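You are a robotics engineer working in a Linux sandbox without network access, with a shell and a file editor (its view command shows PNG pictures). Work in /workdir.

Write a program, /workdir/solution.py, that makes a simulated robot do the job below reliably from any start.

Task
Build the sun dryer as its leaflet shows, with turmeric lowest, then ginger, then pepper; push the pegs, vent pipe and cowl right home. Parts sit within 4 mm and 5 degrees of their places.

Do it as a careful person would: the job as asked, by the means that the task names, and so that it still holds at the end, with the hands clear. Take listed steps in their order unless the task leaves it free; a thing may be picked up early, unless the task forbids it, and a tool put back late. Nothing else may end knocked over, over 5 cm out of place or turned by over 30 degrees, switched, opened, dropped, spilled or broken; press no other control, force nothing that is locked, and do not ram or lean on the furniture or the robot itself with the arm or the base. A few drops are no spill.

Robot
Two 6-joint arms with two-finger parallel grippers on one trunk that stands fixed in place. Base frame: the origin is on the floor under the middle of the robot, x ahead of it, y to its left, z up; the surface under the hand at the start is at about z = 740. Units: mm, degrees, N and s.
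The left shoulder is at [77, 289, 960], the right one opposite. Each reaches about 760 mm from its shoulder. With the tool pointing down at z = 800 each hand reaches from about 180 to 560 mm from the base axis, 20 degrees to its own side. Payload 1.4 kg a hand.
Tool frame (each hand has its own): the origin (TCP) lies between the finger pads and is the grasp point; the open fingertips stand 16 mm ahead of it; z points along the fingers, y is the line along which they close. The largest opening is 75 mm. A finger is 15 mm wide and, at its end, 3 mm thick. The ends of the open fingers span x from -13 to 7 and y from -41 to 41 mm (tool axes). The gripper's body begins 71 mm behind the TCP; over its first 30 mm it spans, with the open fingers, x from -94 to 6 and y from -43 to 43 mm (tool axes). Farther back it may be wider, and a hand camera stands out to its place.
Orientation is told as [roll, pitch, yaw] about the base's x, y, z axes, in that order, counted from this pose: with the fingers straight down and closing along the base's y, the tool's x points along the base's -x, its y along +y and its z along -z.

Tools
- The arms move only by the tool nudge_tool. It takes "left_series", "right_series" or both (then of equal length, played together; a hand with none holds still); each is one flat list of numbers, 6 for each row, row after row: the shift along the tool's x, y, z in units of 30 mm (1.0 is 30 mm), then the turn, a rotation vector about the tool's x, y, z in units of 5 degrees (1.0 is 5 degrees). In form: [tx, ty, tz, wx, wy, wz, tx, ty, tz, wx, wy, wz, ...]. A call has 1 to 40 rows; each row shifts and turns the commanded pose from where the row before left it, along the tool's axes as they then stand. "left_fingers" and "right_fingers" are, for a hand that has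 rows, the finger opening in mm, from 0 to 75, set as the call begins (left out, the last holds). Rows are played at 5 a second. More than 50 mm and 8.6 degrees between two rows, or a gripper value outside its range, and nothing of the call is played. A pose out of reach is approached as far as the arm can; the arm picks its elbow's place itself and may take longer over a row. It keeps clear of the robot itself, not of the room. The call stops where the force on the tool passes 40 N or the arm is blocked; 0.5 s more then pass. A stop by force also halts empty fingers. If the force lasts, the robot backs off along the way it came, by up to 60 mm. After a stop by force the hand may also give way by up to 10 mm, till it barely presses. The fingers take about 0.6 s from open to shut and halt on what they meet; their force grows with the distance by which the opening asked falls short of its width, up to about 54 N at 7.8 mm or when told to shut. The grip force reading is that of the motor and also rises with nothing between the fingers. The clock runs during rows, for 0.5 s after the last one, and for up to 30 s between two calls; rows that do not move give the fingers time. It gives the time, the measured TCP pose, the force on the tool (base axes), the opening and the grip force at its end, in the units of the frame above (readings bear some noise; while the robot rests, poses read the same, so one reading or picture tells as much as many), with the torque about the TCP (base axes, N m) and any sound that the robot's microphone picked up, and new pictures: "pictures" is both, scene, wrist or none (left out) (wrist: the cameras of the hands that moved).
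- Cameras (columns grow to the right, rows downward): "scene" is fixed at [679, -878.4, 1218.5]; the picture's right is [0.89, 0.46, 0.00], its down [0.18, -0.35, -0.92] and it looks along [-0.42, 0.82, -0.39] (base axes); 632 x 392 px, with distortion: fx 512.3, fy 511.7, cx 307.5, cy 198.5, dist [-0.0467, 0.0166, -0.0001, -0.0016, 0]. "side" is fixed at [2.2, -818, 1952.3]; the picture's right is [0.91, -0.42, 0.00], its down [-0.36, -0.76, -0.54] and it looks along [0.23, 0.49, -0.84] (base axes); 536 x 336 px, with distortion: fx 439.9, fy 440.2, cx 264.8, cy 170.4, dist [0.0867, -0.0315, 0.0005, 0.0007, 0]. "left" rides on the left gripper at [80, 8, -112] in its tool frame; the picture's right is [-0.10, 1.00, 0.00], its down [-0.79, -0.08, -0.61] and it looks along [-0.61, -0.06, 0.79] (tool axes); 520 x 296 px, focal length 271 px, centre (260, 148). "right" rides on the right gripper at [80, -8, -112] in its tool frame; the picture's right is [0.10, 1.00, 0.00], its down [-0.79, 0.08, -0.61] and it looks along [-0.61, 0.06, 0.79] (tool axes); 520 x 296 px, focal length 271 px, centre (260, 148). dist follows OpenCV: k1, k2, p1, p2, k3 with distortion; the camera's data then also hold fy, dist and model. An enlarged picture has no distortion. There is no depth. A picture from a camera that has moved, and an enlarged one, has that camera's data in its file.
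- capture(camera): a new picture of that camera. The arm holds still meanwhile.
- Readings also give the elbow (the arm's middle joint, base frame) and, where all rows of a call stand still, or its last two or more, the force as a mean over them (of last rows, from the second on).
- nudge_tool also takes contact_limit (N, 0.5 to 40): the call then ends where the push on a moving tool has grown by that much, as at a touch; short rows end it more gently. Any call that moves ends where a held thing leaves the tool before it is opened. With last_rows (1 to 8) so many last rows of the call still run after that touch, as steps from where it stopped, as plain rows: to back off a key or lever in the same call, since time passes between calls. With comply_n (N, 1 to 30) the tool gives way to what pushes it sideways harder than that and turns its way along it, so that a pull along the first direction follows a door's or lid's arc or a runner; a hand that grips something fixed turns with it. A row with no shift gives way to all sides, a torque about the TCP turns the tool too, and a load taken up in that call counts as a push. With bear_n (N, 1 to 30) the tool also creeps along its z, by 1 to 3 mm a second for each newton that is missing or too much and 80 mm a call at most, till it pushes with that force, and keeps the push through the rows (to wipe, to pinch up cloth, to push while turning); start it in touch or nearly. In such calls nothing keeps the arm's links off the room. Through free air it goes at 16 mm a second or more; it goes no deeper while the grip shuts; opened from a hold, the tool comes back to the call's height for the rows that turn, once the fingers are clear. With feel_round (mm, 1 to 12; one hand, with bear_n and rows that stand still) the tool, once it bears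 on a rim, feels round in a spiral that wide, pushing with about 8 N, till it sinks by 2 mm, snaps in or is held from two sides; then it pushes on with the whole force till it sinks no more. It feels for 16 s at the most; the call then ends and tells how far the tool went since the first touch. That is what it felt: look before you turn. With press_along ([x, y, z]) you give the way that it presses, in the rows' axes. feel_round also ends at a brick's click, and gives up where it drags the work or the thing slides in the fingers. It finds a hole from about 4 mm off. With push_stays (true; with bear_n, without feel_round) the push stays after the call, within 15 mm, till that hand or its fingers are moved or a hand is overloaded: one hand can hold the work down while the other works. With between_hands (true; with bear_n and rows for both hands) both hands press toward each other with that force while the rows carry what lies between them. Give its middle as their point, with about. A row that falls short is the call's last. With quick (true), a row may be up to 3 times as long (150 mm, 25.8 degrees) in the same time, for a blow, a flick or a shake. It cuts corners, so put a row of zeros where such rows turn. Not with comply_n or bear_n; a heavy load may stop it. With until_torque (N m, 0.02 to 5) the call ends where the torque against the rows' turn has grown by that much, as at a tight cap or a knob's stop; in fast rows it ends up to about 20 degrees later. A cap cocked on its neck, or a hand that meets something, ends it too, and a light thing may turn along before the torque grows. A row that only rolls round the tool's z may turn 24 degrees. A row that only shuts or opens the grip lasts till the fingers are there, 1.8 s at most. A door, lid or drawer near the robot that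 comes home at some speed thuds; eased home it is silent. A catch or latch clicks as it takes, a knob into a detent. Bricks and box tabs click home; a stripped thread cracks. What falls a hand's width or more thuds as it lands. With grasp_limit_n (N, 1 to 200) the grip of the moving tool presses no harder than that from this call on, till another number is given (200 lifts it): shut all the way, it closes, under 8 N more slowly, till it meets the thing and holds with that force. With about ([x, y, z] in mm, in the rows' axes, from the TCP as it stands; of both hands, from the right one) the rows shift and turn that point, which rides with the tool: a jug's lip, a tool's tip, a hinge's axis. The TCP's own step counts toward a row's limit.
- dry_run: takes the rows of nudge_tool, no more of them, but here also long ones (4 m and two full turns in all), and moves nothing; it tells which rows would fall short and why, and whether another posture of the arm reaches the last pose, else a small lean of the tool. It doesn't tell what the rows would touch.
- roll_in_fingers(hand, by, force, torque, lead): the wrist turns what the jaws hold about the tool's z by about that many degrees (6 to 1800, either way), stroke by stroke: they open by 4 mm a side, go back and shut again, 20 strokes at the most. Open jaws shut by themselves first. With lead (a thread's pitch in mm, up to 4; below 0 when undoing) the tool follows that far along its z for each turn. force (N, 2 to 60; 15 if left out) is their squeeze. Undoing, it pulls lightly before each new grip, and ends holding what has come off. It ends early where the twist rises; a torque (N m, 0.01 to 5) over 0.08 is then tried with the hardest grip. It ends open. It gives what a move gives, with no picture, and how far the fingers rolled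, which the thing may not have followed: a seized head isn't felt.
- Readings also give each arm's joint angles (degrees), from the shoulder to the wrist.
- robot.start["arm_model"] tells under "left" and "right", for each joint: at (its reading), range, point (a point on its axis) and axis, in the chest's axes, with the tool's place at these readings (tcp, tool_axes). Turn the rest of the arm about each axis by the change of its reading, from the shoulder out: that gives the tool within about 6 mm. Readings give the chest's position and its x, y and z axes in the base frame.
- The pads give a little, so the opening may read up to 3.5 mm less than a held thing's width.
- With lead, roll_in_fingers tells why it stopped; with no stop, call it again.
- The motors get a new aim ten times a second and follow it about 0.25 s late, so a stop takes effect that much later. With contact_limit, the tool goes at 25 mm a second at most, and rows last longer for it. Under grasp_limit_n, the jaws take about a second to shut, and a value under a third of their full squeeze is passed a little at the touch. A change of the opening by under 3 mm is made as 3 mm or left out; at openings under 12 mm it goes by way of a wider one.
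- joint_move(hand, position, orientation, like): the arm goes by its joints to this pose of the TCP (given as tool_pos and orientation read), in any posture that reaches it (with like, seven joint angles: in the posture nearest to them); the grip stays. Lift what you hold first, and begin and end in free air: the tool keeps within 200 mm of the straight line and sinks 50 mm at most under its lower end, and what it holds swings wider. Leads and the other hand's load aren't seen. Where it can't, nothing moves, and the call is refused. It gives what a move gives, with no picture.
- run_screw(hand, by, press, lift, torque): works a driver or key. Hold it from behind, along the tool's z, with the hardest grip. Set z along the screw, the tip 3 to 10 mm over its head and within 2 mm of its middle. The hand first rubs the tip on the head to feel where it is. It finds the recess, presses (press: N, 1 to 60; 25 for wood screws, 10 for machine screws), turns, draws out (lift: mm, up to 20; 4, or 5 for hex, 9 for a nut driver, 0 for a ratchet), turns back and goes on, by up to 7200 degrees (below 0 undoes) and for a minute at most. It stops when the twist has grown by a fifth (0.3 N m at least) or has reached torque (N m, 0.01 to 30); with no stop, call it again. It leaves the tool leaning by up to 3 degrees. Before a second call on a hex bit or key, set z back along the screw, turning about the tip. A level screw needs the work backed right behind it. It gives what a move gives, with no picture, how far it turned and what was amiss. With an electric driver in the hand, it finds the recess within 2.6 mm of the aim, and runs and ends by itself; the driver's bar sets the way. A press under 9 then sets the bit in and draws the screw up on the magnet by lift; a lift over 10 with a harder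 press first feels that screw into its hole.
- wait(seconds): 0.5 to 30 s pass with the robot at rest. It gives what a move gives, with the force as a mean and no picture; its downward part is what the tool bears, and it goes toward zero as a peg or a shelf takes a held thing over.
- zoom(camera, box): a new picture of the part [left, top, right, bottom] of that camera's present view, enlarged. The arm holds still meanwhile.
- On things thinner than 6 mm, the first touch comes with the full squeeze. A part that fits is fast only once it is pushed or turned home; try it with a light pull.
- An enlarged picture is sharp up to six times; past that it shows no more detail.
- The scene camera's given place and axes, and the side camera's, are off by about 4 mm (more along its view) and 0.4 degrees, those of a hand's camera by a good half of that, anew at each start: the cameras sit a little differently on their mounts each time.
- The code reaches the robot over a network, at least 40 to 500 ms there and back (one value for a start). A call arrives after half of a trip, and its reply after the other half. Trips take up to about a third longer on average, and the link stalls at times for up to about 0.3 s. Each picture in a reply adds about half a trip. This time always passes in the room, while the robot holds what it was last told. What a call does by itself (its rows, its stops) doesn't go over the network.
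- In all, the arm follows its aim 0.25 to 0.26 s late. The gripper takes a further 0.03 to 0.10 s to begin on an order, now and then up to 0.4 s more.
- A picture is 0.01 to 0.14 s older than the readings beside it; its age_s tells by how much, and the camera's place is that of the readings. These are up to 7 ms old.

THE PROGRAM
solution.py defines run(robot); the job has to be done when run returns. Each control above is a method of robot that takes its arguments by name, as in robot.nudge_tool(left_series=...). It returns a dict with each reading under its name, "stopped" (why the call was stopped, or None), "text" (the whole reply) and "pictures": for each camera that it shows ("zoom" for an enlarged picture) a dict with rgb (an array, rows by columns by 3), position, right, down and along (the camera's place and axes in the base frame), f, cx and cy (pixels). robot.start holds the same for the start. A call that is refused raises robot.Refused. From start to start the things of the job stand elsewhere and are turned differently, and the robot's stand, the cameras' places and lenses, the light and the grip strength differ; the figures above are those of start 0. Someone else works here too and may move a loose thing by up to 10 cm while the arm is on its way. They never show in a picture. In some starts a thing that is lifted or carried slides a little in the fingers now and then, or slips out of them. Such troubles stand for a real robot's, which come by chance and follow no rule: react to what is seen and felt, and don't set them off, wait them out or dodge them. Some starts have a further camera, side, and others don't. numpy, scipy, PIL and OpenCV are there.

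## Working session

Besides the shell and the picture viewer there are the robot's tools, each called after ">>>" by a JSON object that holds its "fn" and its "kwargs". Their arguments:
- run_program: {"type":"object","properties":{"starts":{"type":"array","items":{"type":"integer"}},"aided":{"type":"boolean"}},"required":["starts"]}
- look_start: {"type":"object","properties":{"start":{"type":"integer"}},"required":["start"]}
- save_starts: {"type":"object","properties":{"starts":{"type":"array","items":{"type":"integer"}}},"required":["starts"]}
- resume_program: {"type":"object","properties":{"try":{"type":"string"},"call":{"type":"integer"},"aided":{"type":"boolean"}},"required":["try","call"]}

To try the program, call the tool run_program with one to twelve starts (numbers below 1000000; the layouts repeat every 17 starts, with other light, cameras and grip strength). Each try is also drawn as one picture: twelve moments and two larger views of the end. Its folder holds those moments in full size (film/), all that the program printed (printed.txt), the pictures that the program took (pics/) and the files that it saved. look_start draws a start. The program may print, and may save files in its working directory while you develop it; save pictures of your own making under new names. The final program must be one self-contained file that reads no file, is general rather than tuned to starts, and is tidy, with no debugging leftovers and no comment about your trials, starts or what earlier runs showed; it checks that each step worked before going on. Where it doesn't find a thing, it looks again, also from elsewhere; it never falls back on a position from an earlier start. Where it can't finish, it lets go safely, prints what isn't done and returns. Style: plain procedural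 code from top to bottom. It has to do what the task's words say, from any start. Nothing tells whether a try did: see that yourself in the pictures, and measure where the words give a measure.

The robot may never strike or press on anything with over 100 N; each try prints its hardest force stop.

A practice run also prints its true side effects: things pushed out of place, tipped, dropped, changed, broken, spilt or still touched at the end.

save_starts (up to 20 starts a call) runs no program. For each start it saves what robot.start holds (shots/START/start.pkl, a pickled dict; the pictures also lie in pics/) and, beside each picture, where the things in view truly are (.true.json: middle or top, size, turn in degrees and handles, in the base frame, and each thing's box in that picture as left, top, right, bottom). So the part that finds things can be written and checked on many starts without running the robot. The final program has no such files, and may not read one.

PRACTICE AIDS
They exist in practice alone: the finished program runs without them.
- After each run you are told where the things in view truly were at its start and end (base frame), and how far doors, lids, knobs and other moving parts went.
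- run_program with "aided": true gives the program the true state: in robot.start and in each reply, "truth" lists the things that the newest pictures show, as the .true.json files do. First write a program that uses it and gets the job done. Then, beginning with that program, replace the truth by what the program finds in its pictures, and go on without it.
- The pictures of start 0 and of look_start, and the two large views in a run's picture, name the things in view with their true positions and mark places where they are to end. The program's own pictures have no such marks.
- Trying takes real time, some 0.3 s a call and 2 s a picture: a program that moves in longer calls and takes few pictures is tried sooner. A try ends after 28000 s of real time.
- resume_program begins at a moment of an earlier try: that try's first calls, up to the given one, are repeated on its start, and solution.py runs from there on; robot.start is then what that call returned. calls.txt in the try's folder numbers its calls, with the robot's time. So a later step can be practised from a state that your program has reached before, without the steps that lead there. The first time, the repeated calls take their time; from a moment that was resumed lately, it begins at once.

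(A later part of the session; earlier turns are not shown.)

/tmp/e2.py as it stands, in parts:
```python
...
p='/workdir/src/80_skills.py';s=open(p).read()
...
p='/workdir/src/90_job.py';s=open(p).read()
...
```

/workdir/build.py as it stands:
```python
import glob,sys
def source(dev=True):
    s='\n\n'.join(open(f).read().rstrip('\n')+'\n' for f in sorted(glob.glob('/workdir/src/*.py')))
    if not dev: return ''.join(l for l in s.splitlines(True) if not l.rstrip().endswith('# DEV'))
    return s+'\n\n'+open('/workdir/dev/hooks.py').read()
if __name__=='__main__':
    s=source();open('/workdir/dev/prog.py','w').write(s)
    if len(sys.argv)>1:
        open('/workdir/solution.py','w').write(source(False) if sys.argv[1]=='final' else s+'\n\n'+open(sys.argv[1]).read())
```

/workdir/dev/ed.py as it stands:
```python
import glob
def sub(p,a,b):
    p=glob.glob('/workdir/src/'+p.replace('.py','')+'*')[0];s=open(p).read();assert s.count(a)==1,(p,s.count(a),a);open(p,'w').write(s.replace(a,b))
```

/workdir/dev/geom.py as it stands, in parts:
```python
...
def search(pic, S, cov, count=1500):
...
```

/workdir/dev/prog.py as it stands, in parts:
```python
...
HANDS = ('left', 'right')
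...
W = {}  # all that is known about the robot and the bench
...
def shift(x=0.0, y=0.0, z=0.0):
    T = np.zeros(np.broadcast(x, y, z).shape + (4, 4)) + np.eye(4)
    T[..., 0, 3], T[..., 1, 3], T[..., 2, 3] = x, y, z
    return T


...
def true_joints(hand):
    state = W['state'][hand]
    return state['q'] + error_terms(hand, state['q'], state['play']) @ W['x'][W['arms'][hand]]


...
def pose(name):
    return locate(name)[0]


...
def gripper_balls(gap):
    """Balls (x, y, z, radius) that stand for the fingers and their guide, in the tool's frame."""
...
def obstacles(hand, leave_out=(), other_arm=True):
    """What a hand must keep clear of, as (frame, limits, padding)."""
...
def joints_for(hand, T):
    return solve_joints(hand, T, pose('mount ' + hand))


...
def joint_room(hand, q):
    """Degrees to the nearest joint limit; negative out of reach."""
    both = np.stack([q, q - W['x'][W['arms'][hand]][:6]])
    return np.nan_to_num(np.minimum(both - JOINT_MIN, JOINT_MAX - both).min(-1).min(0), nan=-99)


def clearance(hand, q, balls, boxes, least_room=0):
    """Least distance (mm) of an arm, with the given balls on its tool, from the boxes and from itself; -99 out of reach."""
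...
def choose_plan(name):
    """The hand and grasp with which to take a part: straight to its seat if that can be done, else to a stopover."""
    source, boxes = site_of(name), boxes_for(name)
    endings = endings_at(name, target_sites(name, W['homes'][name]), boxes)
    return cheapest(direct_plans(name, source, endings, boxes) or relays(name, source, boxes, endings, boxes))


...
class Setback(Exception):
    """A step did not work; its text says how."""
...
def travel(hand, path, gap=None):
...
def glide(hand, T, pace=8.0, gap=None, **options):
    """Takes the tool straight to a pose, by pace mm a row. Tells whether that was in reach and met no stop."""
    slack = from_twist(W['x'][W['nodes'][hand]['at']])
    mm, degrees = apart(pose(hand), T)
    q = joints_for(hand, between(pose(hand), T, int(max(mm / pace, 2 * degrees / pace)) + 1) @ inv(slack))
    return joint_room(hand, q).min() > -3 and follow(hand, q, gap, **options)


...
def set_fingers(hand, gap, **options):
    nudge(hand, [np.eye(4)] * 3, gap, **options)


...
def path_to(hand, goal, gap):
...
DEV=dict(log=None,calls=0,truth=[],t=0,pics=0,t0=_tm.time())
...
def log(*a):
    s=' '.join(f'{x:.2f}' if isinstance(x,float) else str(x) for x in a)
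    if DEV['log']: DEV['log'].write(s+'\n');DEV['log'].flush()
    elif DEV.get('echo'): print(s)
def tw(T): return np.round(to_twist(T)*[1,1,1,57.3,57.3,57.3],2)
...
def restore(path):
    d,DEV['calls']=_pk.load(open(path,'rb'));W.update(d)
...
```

```bash
cd /workdir && python3 - <<'E'
import glob,re,ast
for d in sorted(glob.glob('runs/04[0-9]_*')+glob.glob('runs/05[13]_*')):
    try: t=open(d+'/log.txt').read()
    except: continue
    m=re.search(r'^OFFS (.*)$',t,re.M)
    if not m: continue
    o=ast.literal_eval(m.group(1))
    if 'roof' not in o or abs(o['roof'][2])>3: continue
    r=re.findall(r'truth pepper in base \[(.*?)\]',t);p=re.findall(r'PLAN pane (.*)',t)
    print(d[5:],int(d.split('start')[1])%17,'tur',o['turmeric'][:2],'gin',o['ginger'][:2],'pep',o['pepper'][:2],'placed',r[-1].split()[:2],p[-1][:60] if p else '')
E
L=runs/053_start306/log.txt; sed -n "1925,1961p" $L | grep -v "snap \| zoom \| capture \|  fit " | cut -c1-200
```

```text
040_start129 10 tur [-0.2, -0.9] gin [0.2, 0.0] pep [0.3, 0.0] placed ['1.46', '0.4'] right 23.54 base [-41.71   0.   125.85   0.   108.01  -0.  ]
040_start138 2 tur [1.0, -1.1] gin [1.0, -1.1] pep [1.0, -1.2] placed ['0.89', '-1.03'] right 23.67 base [ -4.85   0.   127.53   0.   126.01  -0.  ]
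041_start204 0 tur [1.3, 0.1] gin [-0.4, -1.1] pep [-0.2, -1.1] placed ['0.34', '-0.91'] right 24.88 base [ 12.8   -0.   127.     0.   120.01  -0.  ]
041_start205 1 tur [0.4, -1.2] gin [1.3, -1.0] pep [0.4, -1.4] placed ['0.22', '-1.2'] right 23.57 base [ 12.8   -0.   127.     0.   120.01  -0.  ]
041_start207 3 tur [-1.1, -0.1] gin [-1.2, -0.1] pep [-1.3, 0.8] placed ['-0.65', '-0.08'] right 24.72 base [-41.71   0.   125.85   0.   108.01  -0.  ]
041_start208 4 tur [0.1, -1.0] gin [-1.0, -0.2] pep [-0.7, -2.2] placed ['-0.83', '0.17'] right 26.59 base [ 12.8   -0.   127.     0.   120.01  -0.  ]
041_start209 5 tur [1.3, 0.9] gin [0.5, -0.2] pep [-0.4, -0.3] placed ['0.31', '-0.07'] right 23.44 base [ 12.8   -0.   127.     0.   120.01  -0.  ]
041_start213 9 tur [0.1, -0.0] gin [-0.8, 1.0] pep [0.2, -1.1] placed ['0.11', '-1.05'] right 26.12 base [ 12.8   -0.   127.     0.   120.01  -0.  ]
041_start214 10 tur [-0.3, -0.9] gin [1.5, 0.5] pep [1.6, 0.5] placed ['1.41', '0.44'] right 23.87 base [-41.71   0.   125.85   0.   108.01  -0.  ]
041_start217 13 tur [0.9, 1.0] gin [0.8, 1.0] pep [-1.2, 1.3] placed ['0.18', '0.69'] right 33.85 base [ 12.8   -0.   127.     0.   120.01  -0.  ]
042_start215 11 tur [1.2, 0.1] gin [1.2, 1.1] pep [0.3, 1.1] placed ['0.29', '0.95'] right 26.82 base [ 12.8   -0.   127.     0.   120.01  -0.  ]
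043_start227 6 tur [-0.0, 0.3] gin [-0.6, 1.3] pep [-0.7, 1.4] placed ['0.35', '1.59'] right 24.92 base [ 12.8   -0.   127.     0.   120.01  -0.  ]
043_start228 7 tur [2.2, 0.3] gin [0.3, -0.3] pep [-1.0, 1.4] placed ['-0.34', '1.64'] right 22.39 base [ -4.85   0.   127.53   0.   126.01  -0.  ]
043_start229 8 tur [-0.3, 1.6] gin [-0.6, 0.8] pep [0.4, 0.5] placed ['0.85', '-0.8'] right 23.43 base [ -4.85   0.   127.53   0.   126.01  -0.  ]
043_start232 11 tur [0.1, -1.7] gin [0.1, 0.5] pep [0.2, -0.4] placed ['1.17', '-1.21'] right 25.37 base [ 12.8   -0.   127.     0.   120.01  -0.  ]
043_start233 12 tur [0.7, 0.2] gin [0.6, 0.1] pep [-0.5, -0.4] placed ['-0.01', '0.14'] right 24.54 base [ 12.8   -0.   127.     0.   120.01  -0.  ]
043_start235 14 tur [0.0, 0.2] gin [0.0, 0.3] pep [0.1, 0.5] placed ['-0.27', '1.01'] right 24.87 base [ 12.8   -0.   127.     0.   120.01  -0.  ]
043_start236 15 tur [1.0, 1.1] gin [-1.0, 1.2] pep [-1.0, 1.3] placed ['0.04', '0.88'] right 26.94 base [-41.71   0.   125.85   0.   108.01  -0.  ]
043_start237 16 tur [1.0, -0.0] gin [-0.1, 0.0] pep [-0.1, 0.1] placed ['-0.98', '0.28'] right 24.17 base [ 12.8   -0.   127.     0.   120.01  -0.  ]
044_start111 9 tur [-0.8, -0.8] gin [0.3, -0.8] pep [0.5, 0.2] placed ['0.18', '-0.24'] right 27.09 base [ 12.8   -0.   127.     0.   120.01  -0.  ]
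044_start112 10 tur [0.9, -0.2] gin [0.0, 0.3] pep [0.0, 0.5] placed ['-0.9', '0.58'] right 23.74 base [-41.71   0.   125.85   0.   108.01  -0.  ]
044_start238 0 tur [-1.3, -0.4] gin [-0.4, -0.4] pep [-0.4, -1.5] placed ['1.05', '-1.17'] right 23.87 base [ -4.85   0.   127.53   0.   126.01  -0.  ]
044_start242 4 tur [-1.0, -0.2] gin [-0.8, -1.3] pep [1.1, -0.1] placed ['0.06', '-0.26'] right 25.86 base [ 12.8   -0.   127.     0.   120.01  -0.  ]
044_start254 16 tur [0.2, -0.0] gin [0.2, -1.0] pep [0.3, -0.0] placed ['-0.05', '-0.03'] right 24.02 base [ 12.8   -0.   127.     0.   120.01  -0.  ]
045_start239 1 tur [0.3, -1.1] gin [-0.1, -0.3] pep [-0.1, -0.4] placed ['-0.09', '-0.24'] right 24.76 base [ 12.8   -0.   127.     0.   120.01  -0.  ]
045_start240 2 tur [0.9, -0.9] gin [0.9, -0.9] pep [-0.2, -0.9] placed ['-0.07', '-0.03'] right 24.80 base [ 12.8   -0.   127.     0.   120.01  -0.  ]
045_start241 3 tur [1.2, 0.1] gin [-0.7, 0.2] pep [-0.5, 0.2] placed ['0.36', '-0.02'] right 24.89 base [ 12.8   -0.   127.     0.   120.01  -0.  ]
045_start271 16 tur [-0.8, 0.0] gin [0.2, -0.1] pep [-0.7, -1.1] placed ['-1.25', '-0.82'] right 23.03 base [ 12.8   -0.   127.     0.   120.01  -0.  ]
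046_start245 7 tur [0.8, 0.1] gin [-0.5, 1.9] pep [-0.3, 0.9] placed ['-0.21', '1.03'] right 24.37 base [-41.71   0.   125.85   0.   108.01  -0.  ]
046_start247 9 tur [-0.0, -0.1] gin [-0.1, -1.1] pep [-1.0, -0.1] placed ['-1.39', '0.15'] right 26.17 base [ 12.8   -0.   127.     0.   120.01  -0.  ]
046_start272 0 tur [0.2, -1.1] gin [1.1, 0.0] pep [1.1, -0.0] placed ['0.22', '-0.05'] right 25.28 base [ 12.8   -0.   127.     0.   120.01  -0.  ]
046_start273 1 tur [-1.0, -0.5] gin [-0.1, -0.3] pep [-0.1, -0.3] placed ['0.85', '-0.15'] right 24.54 base [-41.71   0.   125.85   0.   108.01  -0.  ]
046_start274 2 tur [-0.1, -2.1] gin [0.7, -0.2] pep [-0.3, -0.3] placed ['0.66', '-0.05'] right 26.54 base [ 12.8   -0.   127.     0.   120.01  -0.  ]
046_start275 3 tur [-0.8, 0.8] gin [-0.7, -0.3] pep [0.4, -0.4] placed ['1.26', '-0.08'] right 24.58 base [-41.71   0.   125.85   0.   108.01  -0.  ]
051_start247 9 tur [-0.0, -0.9] gin [-0.9, 0.1] pep [-1.0, -0.8] placed ['-0.31', '-0.77'] right 24.15 base [ 12.8   -0.   127.     0.   120.01  -0.  ]
051_start272 0 tur [-0.9, -0.1] gin [-0.8, -0.0] pep [0.3, 0.1] placed ['0.24', '0.13'] right 26.88 base [ 12.8   -0.   127.     0.   120.01  -0.  ]
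051_start300 11 tur [-0.1, 0.2] gin [-0.1, 0.3] pep [-0.1, 0.4] placed ['0.15', '-1.02'] right 25.29 base [ 12.8   -0.   127.     0.   120.01  -0.  ]
051_start301 12 tur [0.1, 0.1] gin [-1.2, 0.9] pep [-0.8, -0.0] placed ['0.36', '-0.74'] right 24.70 base [ 12.8   -0.   127.     0.   120.01  -0.  ]
051_start302 13 tur [1.0, -0.3] gin [0.0, 0.7] pep [0.9, -0.5] placed ['0.78', '-0.22'] right 35.85 base [ 13.15  -0.   127.53   0.   126.01  -0.  ]
051_start303 14 tur [-1.0, -1.0] gin [0.9, 0.2] pep [-0.0, -0.9] placed ['-0.37', '-0.72'] right 23.94 base [ 12.8   -0.   127.     0.   120.01  -0.  ]
051_start304 15 tur [0.1, 0.0] gin [-0.9, 1.0] pep [-0.9, -0.9] placed ['0.25', '0.07'] right 26.51 base [-41.71   0.   125.85   0.   108.01  -0.  ]
051_start305 16 tur [1.1, 1.0] gin [1.1, 0.0] pep [-0.8, 0.2] placed ['-0.62', '1.06'] right 25.64 base [ 12.8   -0.   127.     0.   120.01  -0.  ]
053_start306 0 tur [0.1, -0.2] gin [0.3, -1.2] pep [1.4, -1.2] placed ['0.34', '0.14'] right 24.62 base [ 12.8   -0.   127.     0.   120.01  -0.  ]
053_start307 1 tur [0.0, -0.1] gin [-0.9, -0.5] pep [0.1, -3.4] placed ['0.26', '-1.49'] right 23.84 base [ 12.8   -0.   127.     0.   120.01  -0.  ]
053_start308 2 tur [1.0, -0.9] gin [-0.1, -0.9] pep [0.9, -0.9] placed ['0.87', '0.09'] right 24.67 base [ 12.8   -0.   127.     0.   120.01  -0.  ]
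053_start309 3 tur [-0.1, 1.2] gin [-0.1, -0.8] pep [-0.1, 0.3] placed ['0.27', '0.25'] right 24.19 base [ 12.8   -0.   127.     0.   120.01  -0.  ]
053_start310 4 tur [-0.9, -1.4] gin [0.0, -1.4] pep [-0.0, -1.5] placed ['-0.', '-0.27'] right 24.79 base [ 12.8   -0.   127.     0.   120.01  -0.  ]
053_start311 5 tur [-0.0, 0.9] gin [0.0, 0.8] pep [0.0, 0.7] placed ['-0.29', '0.47'] right 25.78 base [ 12.8   -0.   127.     0.   120.01  -0.  ]
053_start312 6 tur [0.9, 0.7] gin [0.1, 0.2] pep [-0.7, -0.3] placed ['-1.08', '-0.2'] right 25.07 base [ 12.8   -0.   127.     0.   120.01  -0.  ]
053_start313 7 tur [-0.1, 0.9] gin [0.2, -0.2] pep [-0.2, 1.7] placed ['-0.35', '1.84'] right 24.71 base [-41.71   0.   125.85   0.   108.01  -0.  ]
  grip roof [0.87 0.81] slid [-0.24 -0.01  0.31  0.03  0.27  0.25]
  doubt 0.55 helper False
  held misfit 0.90 0.27
  lead [-2.83 -3.24  1.54  0.41 -0.45  0.33]
  [472] 747s nudge_tool right n2 4.6mm pos[402.6, -90.5, 919.3] F[-1.4, 0.5, -3.1] gap36.4 g53.8 
  [473] 748s nudge_tool right n3 0.0mm pos[404.5, -92.5, 920.8] F[1.77, 2.24, -0.49] gap52.4 g0.0 right_fingers=52.0
  [474] 750s nudge_tool right n3 20.8mm pos[404.6, -93.8, 940.0] F[0.2, 0.7, -2.0] gap52.4 g0.0 
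  [475] 751s nudge_tool right n3 23.3mm pos[402.2, -91.5, 964.0] F[0.0, -0.2, -2.0] gap52.4 g0.0 
  result roof [0.83 0.85] (np.float64(1.1312297163299267), np.float64(0.23704992084439339))
    truth roof in base [ -0.29  -0.98 159.  ] est [ -0.49  -0.87 159.38] yaw 82.00 est 82.40 tilt 0 [885.0, 913.0] [230.0, 160.0, 28.0]
  home? roof 1.06 0.23
PLAN peg 1 right 22.70 base [  -9.      0.     12.96   -0.   -175.01   -0.  ]
== checkpoint peg 1 call 477 cpu 56 wall 1560
SETBACK peg 1 no clear way was found 
```

```bash
cd /workdir && cat > dev/t_a.py <<'E'
import sys,time
sys.path.insert(0,'/workdir/dev');from prog import *
import prog
restore('/workdir/runs/053_start306/ck_0477_peg1.pkl');DEV['echo']=1
name='peg 1'
print({h:true_joints(h) for h in HANDS}, W['unseen'])
for rep in range(3):
  plan=choose_plan(name);hand,grasp,opening=plan['hand'],plan['poses'],plan['openings'];print(hand,plan['costs'],tw(grasp),tw(pose(name)))
  poses=np.array([shift(z=up) @ pose(name) @ grasp @ shift(z=-back) for back, up in ((65, 0), (45, 25), (25, 45), (0, 60), (45, 0), (0, 42))])
  q=joints_for(hand,poses);balls=gripper_balls(opening)
  print(clearance(hand,q,balls,obstacles(hand)),joint_room(hand,q), clearance(hand,q,gripper_balls(52.4),obstacles(hand)))
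  for k in range(6):
    t=time.time();p=path_to(hand,q[k],opening);print(k,None if p is None else len(p),round(time.time()-t,1))
E
python3 build.py && python3 dev/t_a.py 2>&1 | cut -c1-400
```

```text
{'left': array([-35.17, -10.29,  85.93,  69.64,  90.09,   0.29]), 'right': array([  41.22,   23.96,   81.78,   72.43,   99.94, -101.52])} [(np.float64(226.0), np.float64(295.0), np.float64(498.0), np.float64(588.0), 0, 775.0, 0), (np.float64(259.0), np.float64(274.0), np.float64(612.0), np.float64(633.0), 0, 775.0, 0), (np.float64(331.0), np.float64(376.0), np.float64(495.0), np.float64(633.0), 0,
right 22.622186761816256 [ -11.      0.     12.83   -0.   -170.01   -0.  ] [274.38  -4.15 747.    -0.01   0.    94.04]
[2.94 2.85 2.24 0.66 3.66 3.14] [25.16 24.73 25.17 27.49 29.08 30.62] [-3.53 -3.36 -3.91 -5.8  -2.25 -2.34]
0 None 0.0
1 None 0.0
2 None 0.0
3 None 0.0
4 5 0.1
5 5 0.2
right 22.622186761816256 [ -11.      0.     12.83   -0.   -170.01   -0.  ] [274.38  -4.15 747.    -0.01   0.    94.04]
[2.94 2.85 2.24 0.66 3.66 3.14] [25.16 24.73 25.17 27.49 29.08 30.62] [-3.53 -3.36 -3.91 -5.8  -2.25 -2.34]
0 None 0.0
1 None 0.0
2 None 0.0
3 None 0.0
4 5 0.1
5 4 0.2
right 23.41555260618317 [ -11.      0.     14.33   -0.   -170.01   -0.  ] [274.38  -4.15 747.    -0.01   0.    94.04]
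[2.98 3.25 2.68 0.66 3.18 2.49] [24.9  24.46 24.9  27.23 28.83 30.36] [-3.47 -2.8  -3.31 -5.81 -2.9  -3.21]
0 None 0.0
1 3 0.1
2 None 0.0
3 None 0.0
4 4 0.1
5 None 0.0
```

```bash
cd /workdir/dev && python3 - <<'E'
from ed import sub
sub('80_skills','''    """Takes an arm to true joint angles by a clear way. The fingers go to gap as it sets off if they have room, else at the end."""
    path = path_to(hand, goal, gap or 0)
    if path is None:
        raise Setback('no clear way was found')
    sweep = np.vstack([gripper_balls(width) for width in np.linspace(W['state'][hand]['gap'], gap or 0, 5)])
    roomy = clearance(hand, true_joints(hand)[None], sweep, obstacles(hand), -20)[0] > 6
    travel(hand, path, gap if roomy else None)
    if gap is not None and not roomy:
        set_fingers(hand, gap)
''','''    """Takes an arm to true joint angles by a clear way. The fingers go to gap first if they have room, else at the end."""
    if gap is not None:
        sweep = np.vstack([gripper_balls(width) for width in np.linspace(W['state'][hand]['gap'], gap, 5)])
        if clearance(hand, true_joints(hand)[None], sweep, obstacles(hand), -20)[0] > 6:
            set_fingers(hand, gap)
            gap = None
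    path = path_to(hand, goal, gap or 0)
    if path is None:
        raise Setback('no clear way was found')
    travel(hand, path)
    if gap is not None:
        set_fingers(hand, gap)
''')
sub('80_skills','''    T = pose(name)
    set_fingers(hand, W['grip']['openings'])
''','''    T = pose(name)
    if name == 'pane':  # the inner finger has to rise past the top tray's rim before it opens wide
        set_fingers(hand, W['grip']['widths'] + 3.5)
        glide(hand, shift(z=4) @ pose(hand), 2)
    set_fingers(hand, W['grip']['openings'])
''')
sub('70_motion','''def control(name, **arguments):''','''def mishap(hand, text):
    """The setback for a move that didn't get through: a slip if the fingers have shut, else as the text says."""
    name = W['held'][hand]
    return Setback(f'the {name} slipped out of the fingers' if name and W['state'][hand]['gap'] < 1.5 else text)


def control(name, **arguments):''')
sub('70_motion',"raise Setback('the arm was stopped on its way')","raise mishap(hand, 'the arm was stopped on its way')")
sub('70_motion',"raise Setback('something holds the arm up')","raise mishap(hand, 'something held the arm up')")
E
cd /workdir; python3 dev/lint.py; cat runs/053*/log.txt | grep "  leg " | awk '{print $3}' | sort -n | awk '{a[NR]=$1} END{print NR, a[int(NR*.5)], a[int(NR*.9)], a[int(NR*.99)], a[NR]}'; grep -h "  leg " runs/053*/log.txt | sort -k3 -n -r | head -8; for d in runs/053*; do grep -h -A1 "result peg" $d/log.txt | grep "truth peg" | sed 's/.*in base//' | cut -c1-110; done; grep -h "pinched\|inspected" runs/053*/log.txt | cut -c1-100 | head -60
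```

```text
unused top ['run']
2344 lines; longest 138
1183 2.19 4.05 7.32 19.53
  leg right 19.53 [19.14 53.9  26.8  66.62 97.14 18.91]
  leg left 14.51 [ 39.59  49.27  68.05 -13.19  68.3    4.28]
  leg left 10.83 [ 53.39  32.87  68.02  30.67  52.55 -29.51]
  leg right 10.56 [ 39.41  20.38  93.97  38.27 118.25  38.01]
  leg left 10.33 [-35.59 -13.02  87.52  67.18  90.26   1.97]
  leg left 9.75 [-35.62 -10.11  85.    71.47  88.82  -4.93]
  leg left 8.18 [ 31.31  31.36  67.63  32.16  79.82 -19.83]
  leg right 8.12 [-35.23  -9.37  86.85  62.23  88.2    1.89]
 [-100.38   -0.16  164.28] est [-100.21    0.3   164.26] yaw 82.00 est 82.60 tilt 0 [897.0, 911.0] [47.0, 14.0
 [ 96.42  -0.3  163.69] est [ 96.2   -0.17 163.48] yaw -97.00 est -96.50 tilt 0 [897.0, 911.0] [47.0, 14.0, 14
 [-37.81 158.91   7.27] est [-36.9  159.8    7.03] yaw 144.00 est 143.50 tilt 0 [740.0, 754.0] [47.0, 14.0, 14
 [-102.22   -1.66  163.97] est [-102.21   -0.55  164.43] yaw 69.00 est 69.10 tilt 0 [897.0, 911.0] [47.0, 14.0
 [ 97.17  -0.44 163.98] est [ 97.06  -0.26 164.51] yaw -110.00 est -110.40 tilt 0 [897.0, 911.0] [47.0, 14.0, 
 [-28.23 210.96   7.2 ] est [-28.9  211.88   7.09] yaw 113.00 est 113.10 tilt 0 [740.0, 754.0] [47.0, 14.0, 14
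 [ 92.71  -0.07 164.22] est [ 92.68  -0.3  164.62] yaw -92.00 est -92.40 tilt 0 [897.0, 911.0] [47.0, 14.0, 14
 [-94.68   1.03 163.68] est [-94.23   0.77 164.05] yaw 87.00 est 87.10 tilt 0 [897.0, 911.0] [47.0, 14.0, 14.0
 [-101.26   -0.2   163.84] est [-101.36    0.38  164.01] yaw 0.00 est 0.20 tilt 0 [897.0, 911.0] [47.0, 14.0, 
 [ 88.77   0.23 164.12] est [ 89.57   0.64 164.48] yaw -180.00 est -179.60 tilt 0 [897.0, 911.0] [47.0, 14.0, 
 [-44.53 150.54   7.43] est [-43.84 151.09   7.22] yaw -21.00 est -21.20 tilt 0 [740.0, 754.0] [47.0, 14.0, 14
 [-90.83  -0.32 163.91] est [-90.83   0.07 163.65] yaw 83.00 est 82.70 tilt 0 [897.0, 911.0] [47.0, 14.0, 14.0
 [ 92.53  -0.95 164.14] est [ 92.44  -0.05 164.62] yaw -98.00 est -98.10 tilt 0 [897.0, 911.0] [47.0, 14.0, 14
 [-135.91  156.05    6.92] est [-136.07  156.11    6.87] yaw -165.00 est -164.80 tilt 0 [740.0, 754.0] [47.0, 
 [ 90.72   0.73 164.18] est [ 90.84   0.26 164.52] yaw 178.00 est 178.20 tilt 0 [897.0, 911.0] [47.0, 14.0, 14
 [-93.36   0.83 163.84] est [-93.45   0.48 164.6 ] yaw -2.00 est -2.00 tilt 0 [897.0, 911.0] [47.0, 14.0, 14.0
 [-229.93  -45.52    6.83] est [-231.08  -45.26    6.68] yaw 163.00 est 163.20 tilt 0 [740.0, 754.0] [47.0, 14
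 [-96.51   0.71 164.  ] est [-96.46  -0.31 164.35] yaw -35.00 est -34.80 tilt 0 [897.0, 911.0] [47.0, 14.0, 14
 [ 97.08  -0.2  164.  ] est [ 97.29   0.49 164.17] yaw 146.00 est 145.90 tilt 0 [897.0, 911.0] [47.0, 14.0, 14
 [-269.58  343.43    6.9 ] est [-269.53  344.53    7.01] yaw 106.00 est 105.70 tilt 0 [740.0, 754.0] [47.0, 14
 [ 90.48   0.96 163.75] est [ 89.85   0.35 164.05] yaw 167.00 est 167.20 tilt 0 [897.0, 911.0] [47.0, 14.0, 14
 [-100.56    1.21  164.2 ] est [-100.91    0.88  164.93] yaw -13.00 est -13.10 tilt 0 [897.0, 911.0] [47.0, 14
  pinched 33.10 [0.89 0.77] [-1.41  0.25 -0.15 -0.21 -0.25  0.26]
  pinched 33.50 [0.82 0.86] [-0.86 -0.43  0.1  -0.64  0.58  0.72]
  inspected peg 1 [0.8  0.91] 0.90
  inspected peg 2 [0.92 0.95] 1.06
  inspected peg 1 [0.93 0.93] 1.06
  inspected peg 2 [0.97 0.84] 1.33
  pinched 33.10 [0.73 0.93] [-0.58 -0.13 -0.32  0.62 -0.77  0.63]
  pinched 32.90 [0.89 0.9 ] [-0.96 -0.25 -0.14 -0.3  -0.21 -0.04]
  inspected peg 1 [0.95 0.75] 0.68
  inspected peg 2 [0.92 0.96] 0.93
  inspected peg 1 [0.79 0.93] 1.20
  inspected peg 2 [0.89 0.99] 1.08
  pinched 33.90 [0.78 0.82] [ 0.15 -0.19 -0.18  0.26 -0.29 -1.03]
  pinched 33.60 [0.89 0.63] [-1.07  0.12 -0.12  0.61 -0.22  0.16]
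  inspected peg 1 [0.92 0.93] 0.17
  inspected peg 2 [0.94 0.93] 0.94
  inspected peg 1 [0.96 0.95] 0.55
  inspected peg 2 [0.73 0.88] 0.80
  pinched 33.60 [0.94 0.98] [-0.9  -0.01 -0.2   1.41 -0.37 -0.69]
  pinched 32.80 [0.89 0.78] [-2.03 -0.67 -0.23 -0.38 -0.21  0.95]
  inspected peg 1 [0.93 0.98] 0.44
  inspected peg 2 [0.83 0.98] 0.91
  inspected peg 1 [0.96 0.17] 0.60
  inspected peg 2 [0.91 0.99] 0.88
  pinched 32.80 [0.92 0.76] [-1.2   0.26 -0.13  0.46 -0.21  0.38]
  pinched 33.20 [0.84 0.84] [-0.35  0.07 -0.32 -0.39  0.25  0.42]
  inspected peg 1 [0.93 0.92] 0.96
  inspected peg 2 [0.98 0.9 ] 0.68
  inspected peg 1 [0.94 0.76] 0.87
  inspected peg 2 [0.98 0.91] 1.05
  pinched 33.60 [0.83] [-0.59  0.25 -0.3   0.86 -1.78  0.57]
  pinched 33.60 [0.94 0.9 ] [-0.75 -0.28 -0.34  1.21 -0.16  0.15]
  inspected peg 1 [0.97 0.9 ] 0.45
  inspected peg 2 [0.88 0.9 ] 0.77
  inspected peg 1 [0.94 0.88] 0.70
  inspected peg 2 [0.86 0.87] 1.06
  pinched 33.40 [0.94 0.99] [-0.48 -0.22 -0.    1.4   0.21  0.12]
  pinched 33.80 [0.78 0.96] [-0.82  0.01 -0.34 -1.57 -0.44  0.81]
  inspected peg 1 [0.9  0.99] 0.63
  inspected peg 2 [0.98 0.97] 0.86
  inspected peg 1 [0.97 0.95] 1.34
  inspected peg 2 [0.93 0.96] 0.65
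  pinched 33.60 [0.93 0.94] [-0.21  0.18 -0.33 -0.71 -0.23  0.35]
  pinched 33.60 [0.91 0.95] [-0.8  -0.31 -0.18  0.1   0.03 -0.68]
  inspected peg 1 [0.93 0.91] 0.48
  inspected peg 2 [0.99 0.94] 0.66
  inspected peg 1 [0.94 0.91] 0.74
  inspected peg 2 [0.9  0.97] 0.93
```

```bash
cd /workdir; for p in "leg right 19.53" "leg left 14.51" "leg left 10.83" "leg right 10.56" "leg left 10.33"; do f=$(grep -l "$p" runs/053*/log.txt|head -1); echo "== $f"; grep -B4 -A2 "$p" $f | grep -v "  fit \|snap" | cut -c1-260; done
```

```text
== runs/053_start309/log.txt
  leg right 0.43 [ 13.27 -11.12 141.92  27.7  107.7   49.87]
  [623] 1000s nudge_tool right n13 177.8mm pos[477.6, -251.1, 937.3] F[-3.6, -1.3, -1.4] gap12.8 g53.6 
  leg right 2.77 [ 14.86  23.51  88.11  49.06 118.77  31.55]
  [624] 1004s nudge_tool right n13 177.2mm pos[591.5, -122.4, 989.2] F[-3.7, -3.5, 14.2] gap12.8 g54.6 
  leg right 19.53 [19.14 53.9  26.8  66.62 97.14 18.91]
  lead [16.34  4.61  9.66 -1.1   3.85  0.65]
  [625] 1005s nudge_tool right n4 19.5mm pos[587.7, -123.4, 979.5] F[-7.5, -3.2, -6.7] gap12.6 g53.8 
== runs/053_start311/log.txt
  grip side 1 [0.68 0.92] slid [ 0.91 -0.04 -0.69  0.33 -0.17  0.24]
  [105] 248s nudge_tool left n17 166.9mm pos[539.0, -179.9, 975.1] F[5.7, -4.4, -2.3] gap15.8 g54.2 
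  leg left 14.51 [ 39.59  49.27  68.05 -13.19  68.3    4.28]
  lead [-14.47  -1.     0.05   0.76  -2.34   0.85]
  [106] 250s nudge_tool left n4 14.5mm pos[535.6, -177.8, 966.1] F[0.4, 0.2, -2.8] gap15.8 g54.5 
== runs/053_start308/log.txt
  grip roof [0.85 0.85] slid [ 0.02  0.11 -0.11 -0.02 -0.01  0.2 ]
  [414] 584s nudge_tool left n13 208.6mm pos[322.9, -194.6, 1020.3] F[-0.7, 1.8, -5.5] gap36.5 g58.8 
  leg left 10.83 [ 53.39  32.87  68.02  30.67  52.55 -29.51]
  lead [-10.39   1.25  -2.79  -0.06  -2.15   1.38]
  [415] 585s nudge_tool left n3 10.8mm pos[321.2, -191.8, 1015.2] F[1.2, -1.7, 0.1] gap36.5 g58.7 
== runs/053_start310/log.txt
  leg right 7.18 [ -4.14  11.96 110.35  18.98  83.48  -4.87]
  lead [-6.46 -0.4  -3.1  -0.55 -0.69 -0.22]
  [211] 420s nudge_tool right n2 7.2mm pos[486.3, -315.3, 919.2] F[-2.8, -0.4, -3.0] gap16.0 g52.8 
  [212] 424s nudge_tool right n15 271.8mm pos[432.0, -65.3, 938.0] F[-1.4, -5.7, -3.2] gap16.0 g52.8 
  leg right 10.56 [ 39.41  20.38  93.97  38.27 118.25  38.01]
  lead [ 1.05 10.31 -2.   -2.38  0.22  2.88]
  [213] 425s nudge_tool right n3 10.6mm pos[432.4, -66.7, 938.4] F[-1.0, -1.5, -2.9] gap16.0 g53.4 
== runs/053_start307/log.txt
  home? pepper 1.36 0.18
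PLAN pane right 23.84 base [ 12.8   -0.   127.     0.   120.01  -0.  ]
== checkpoint pane call 408 cpu 39 wall 1325
  [409] 660s nudge_tool left n35 627.5mm pos[300.4, 471.1, 1124.7] F[2.5, 0.7, 2.6] gap15.0 g0.1 
  leg left 10.33 [-35.59 -13.02  87.52  67.18  90.26   1.97]
  lead [  0.31   1.81 -10.17  -1.36   0.23  -0.64]
  [410] 661s nudge_tool left n3 10.3mm pos[304.5, 473.0, 1118.1] F[0.2, -0.3, 0.4] gap15.0 g0.1 
```

```bash
cd /workdir && python3 build.py dev/empty.py && rm -rf runs/0[0-3]*/snap runs/04[0-4]*/snap && du -sh runs
```

```text
16G	runs
```

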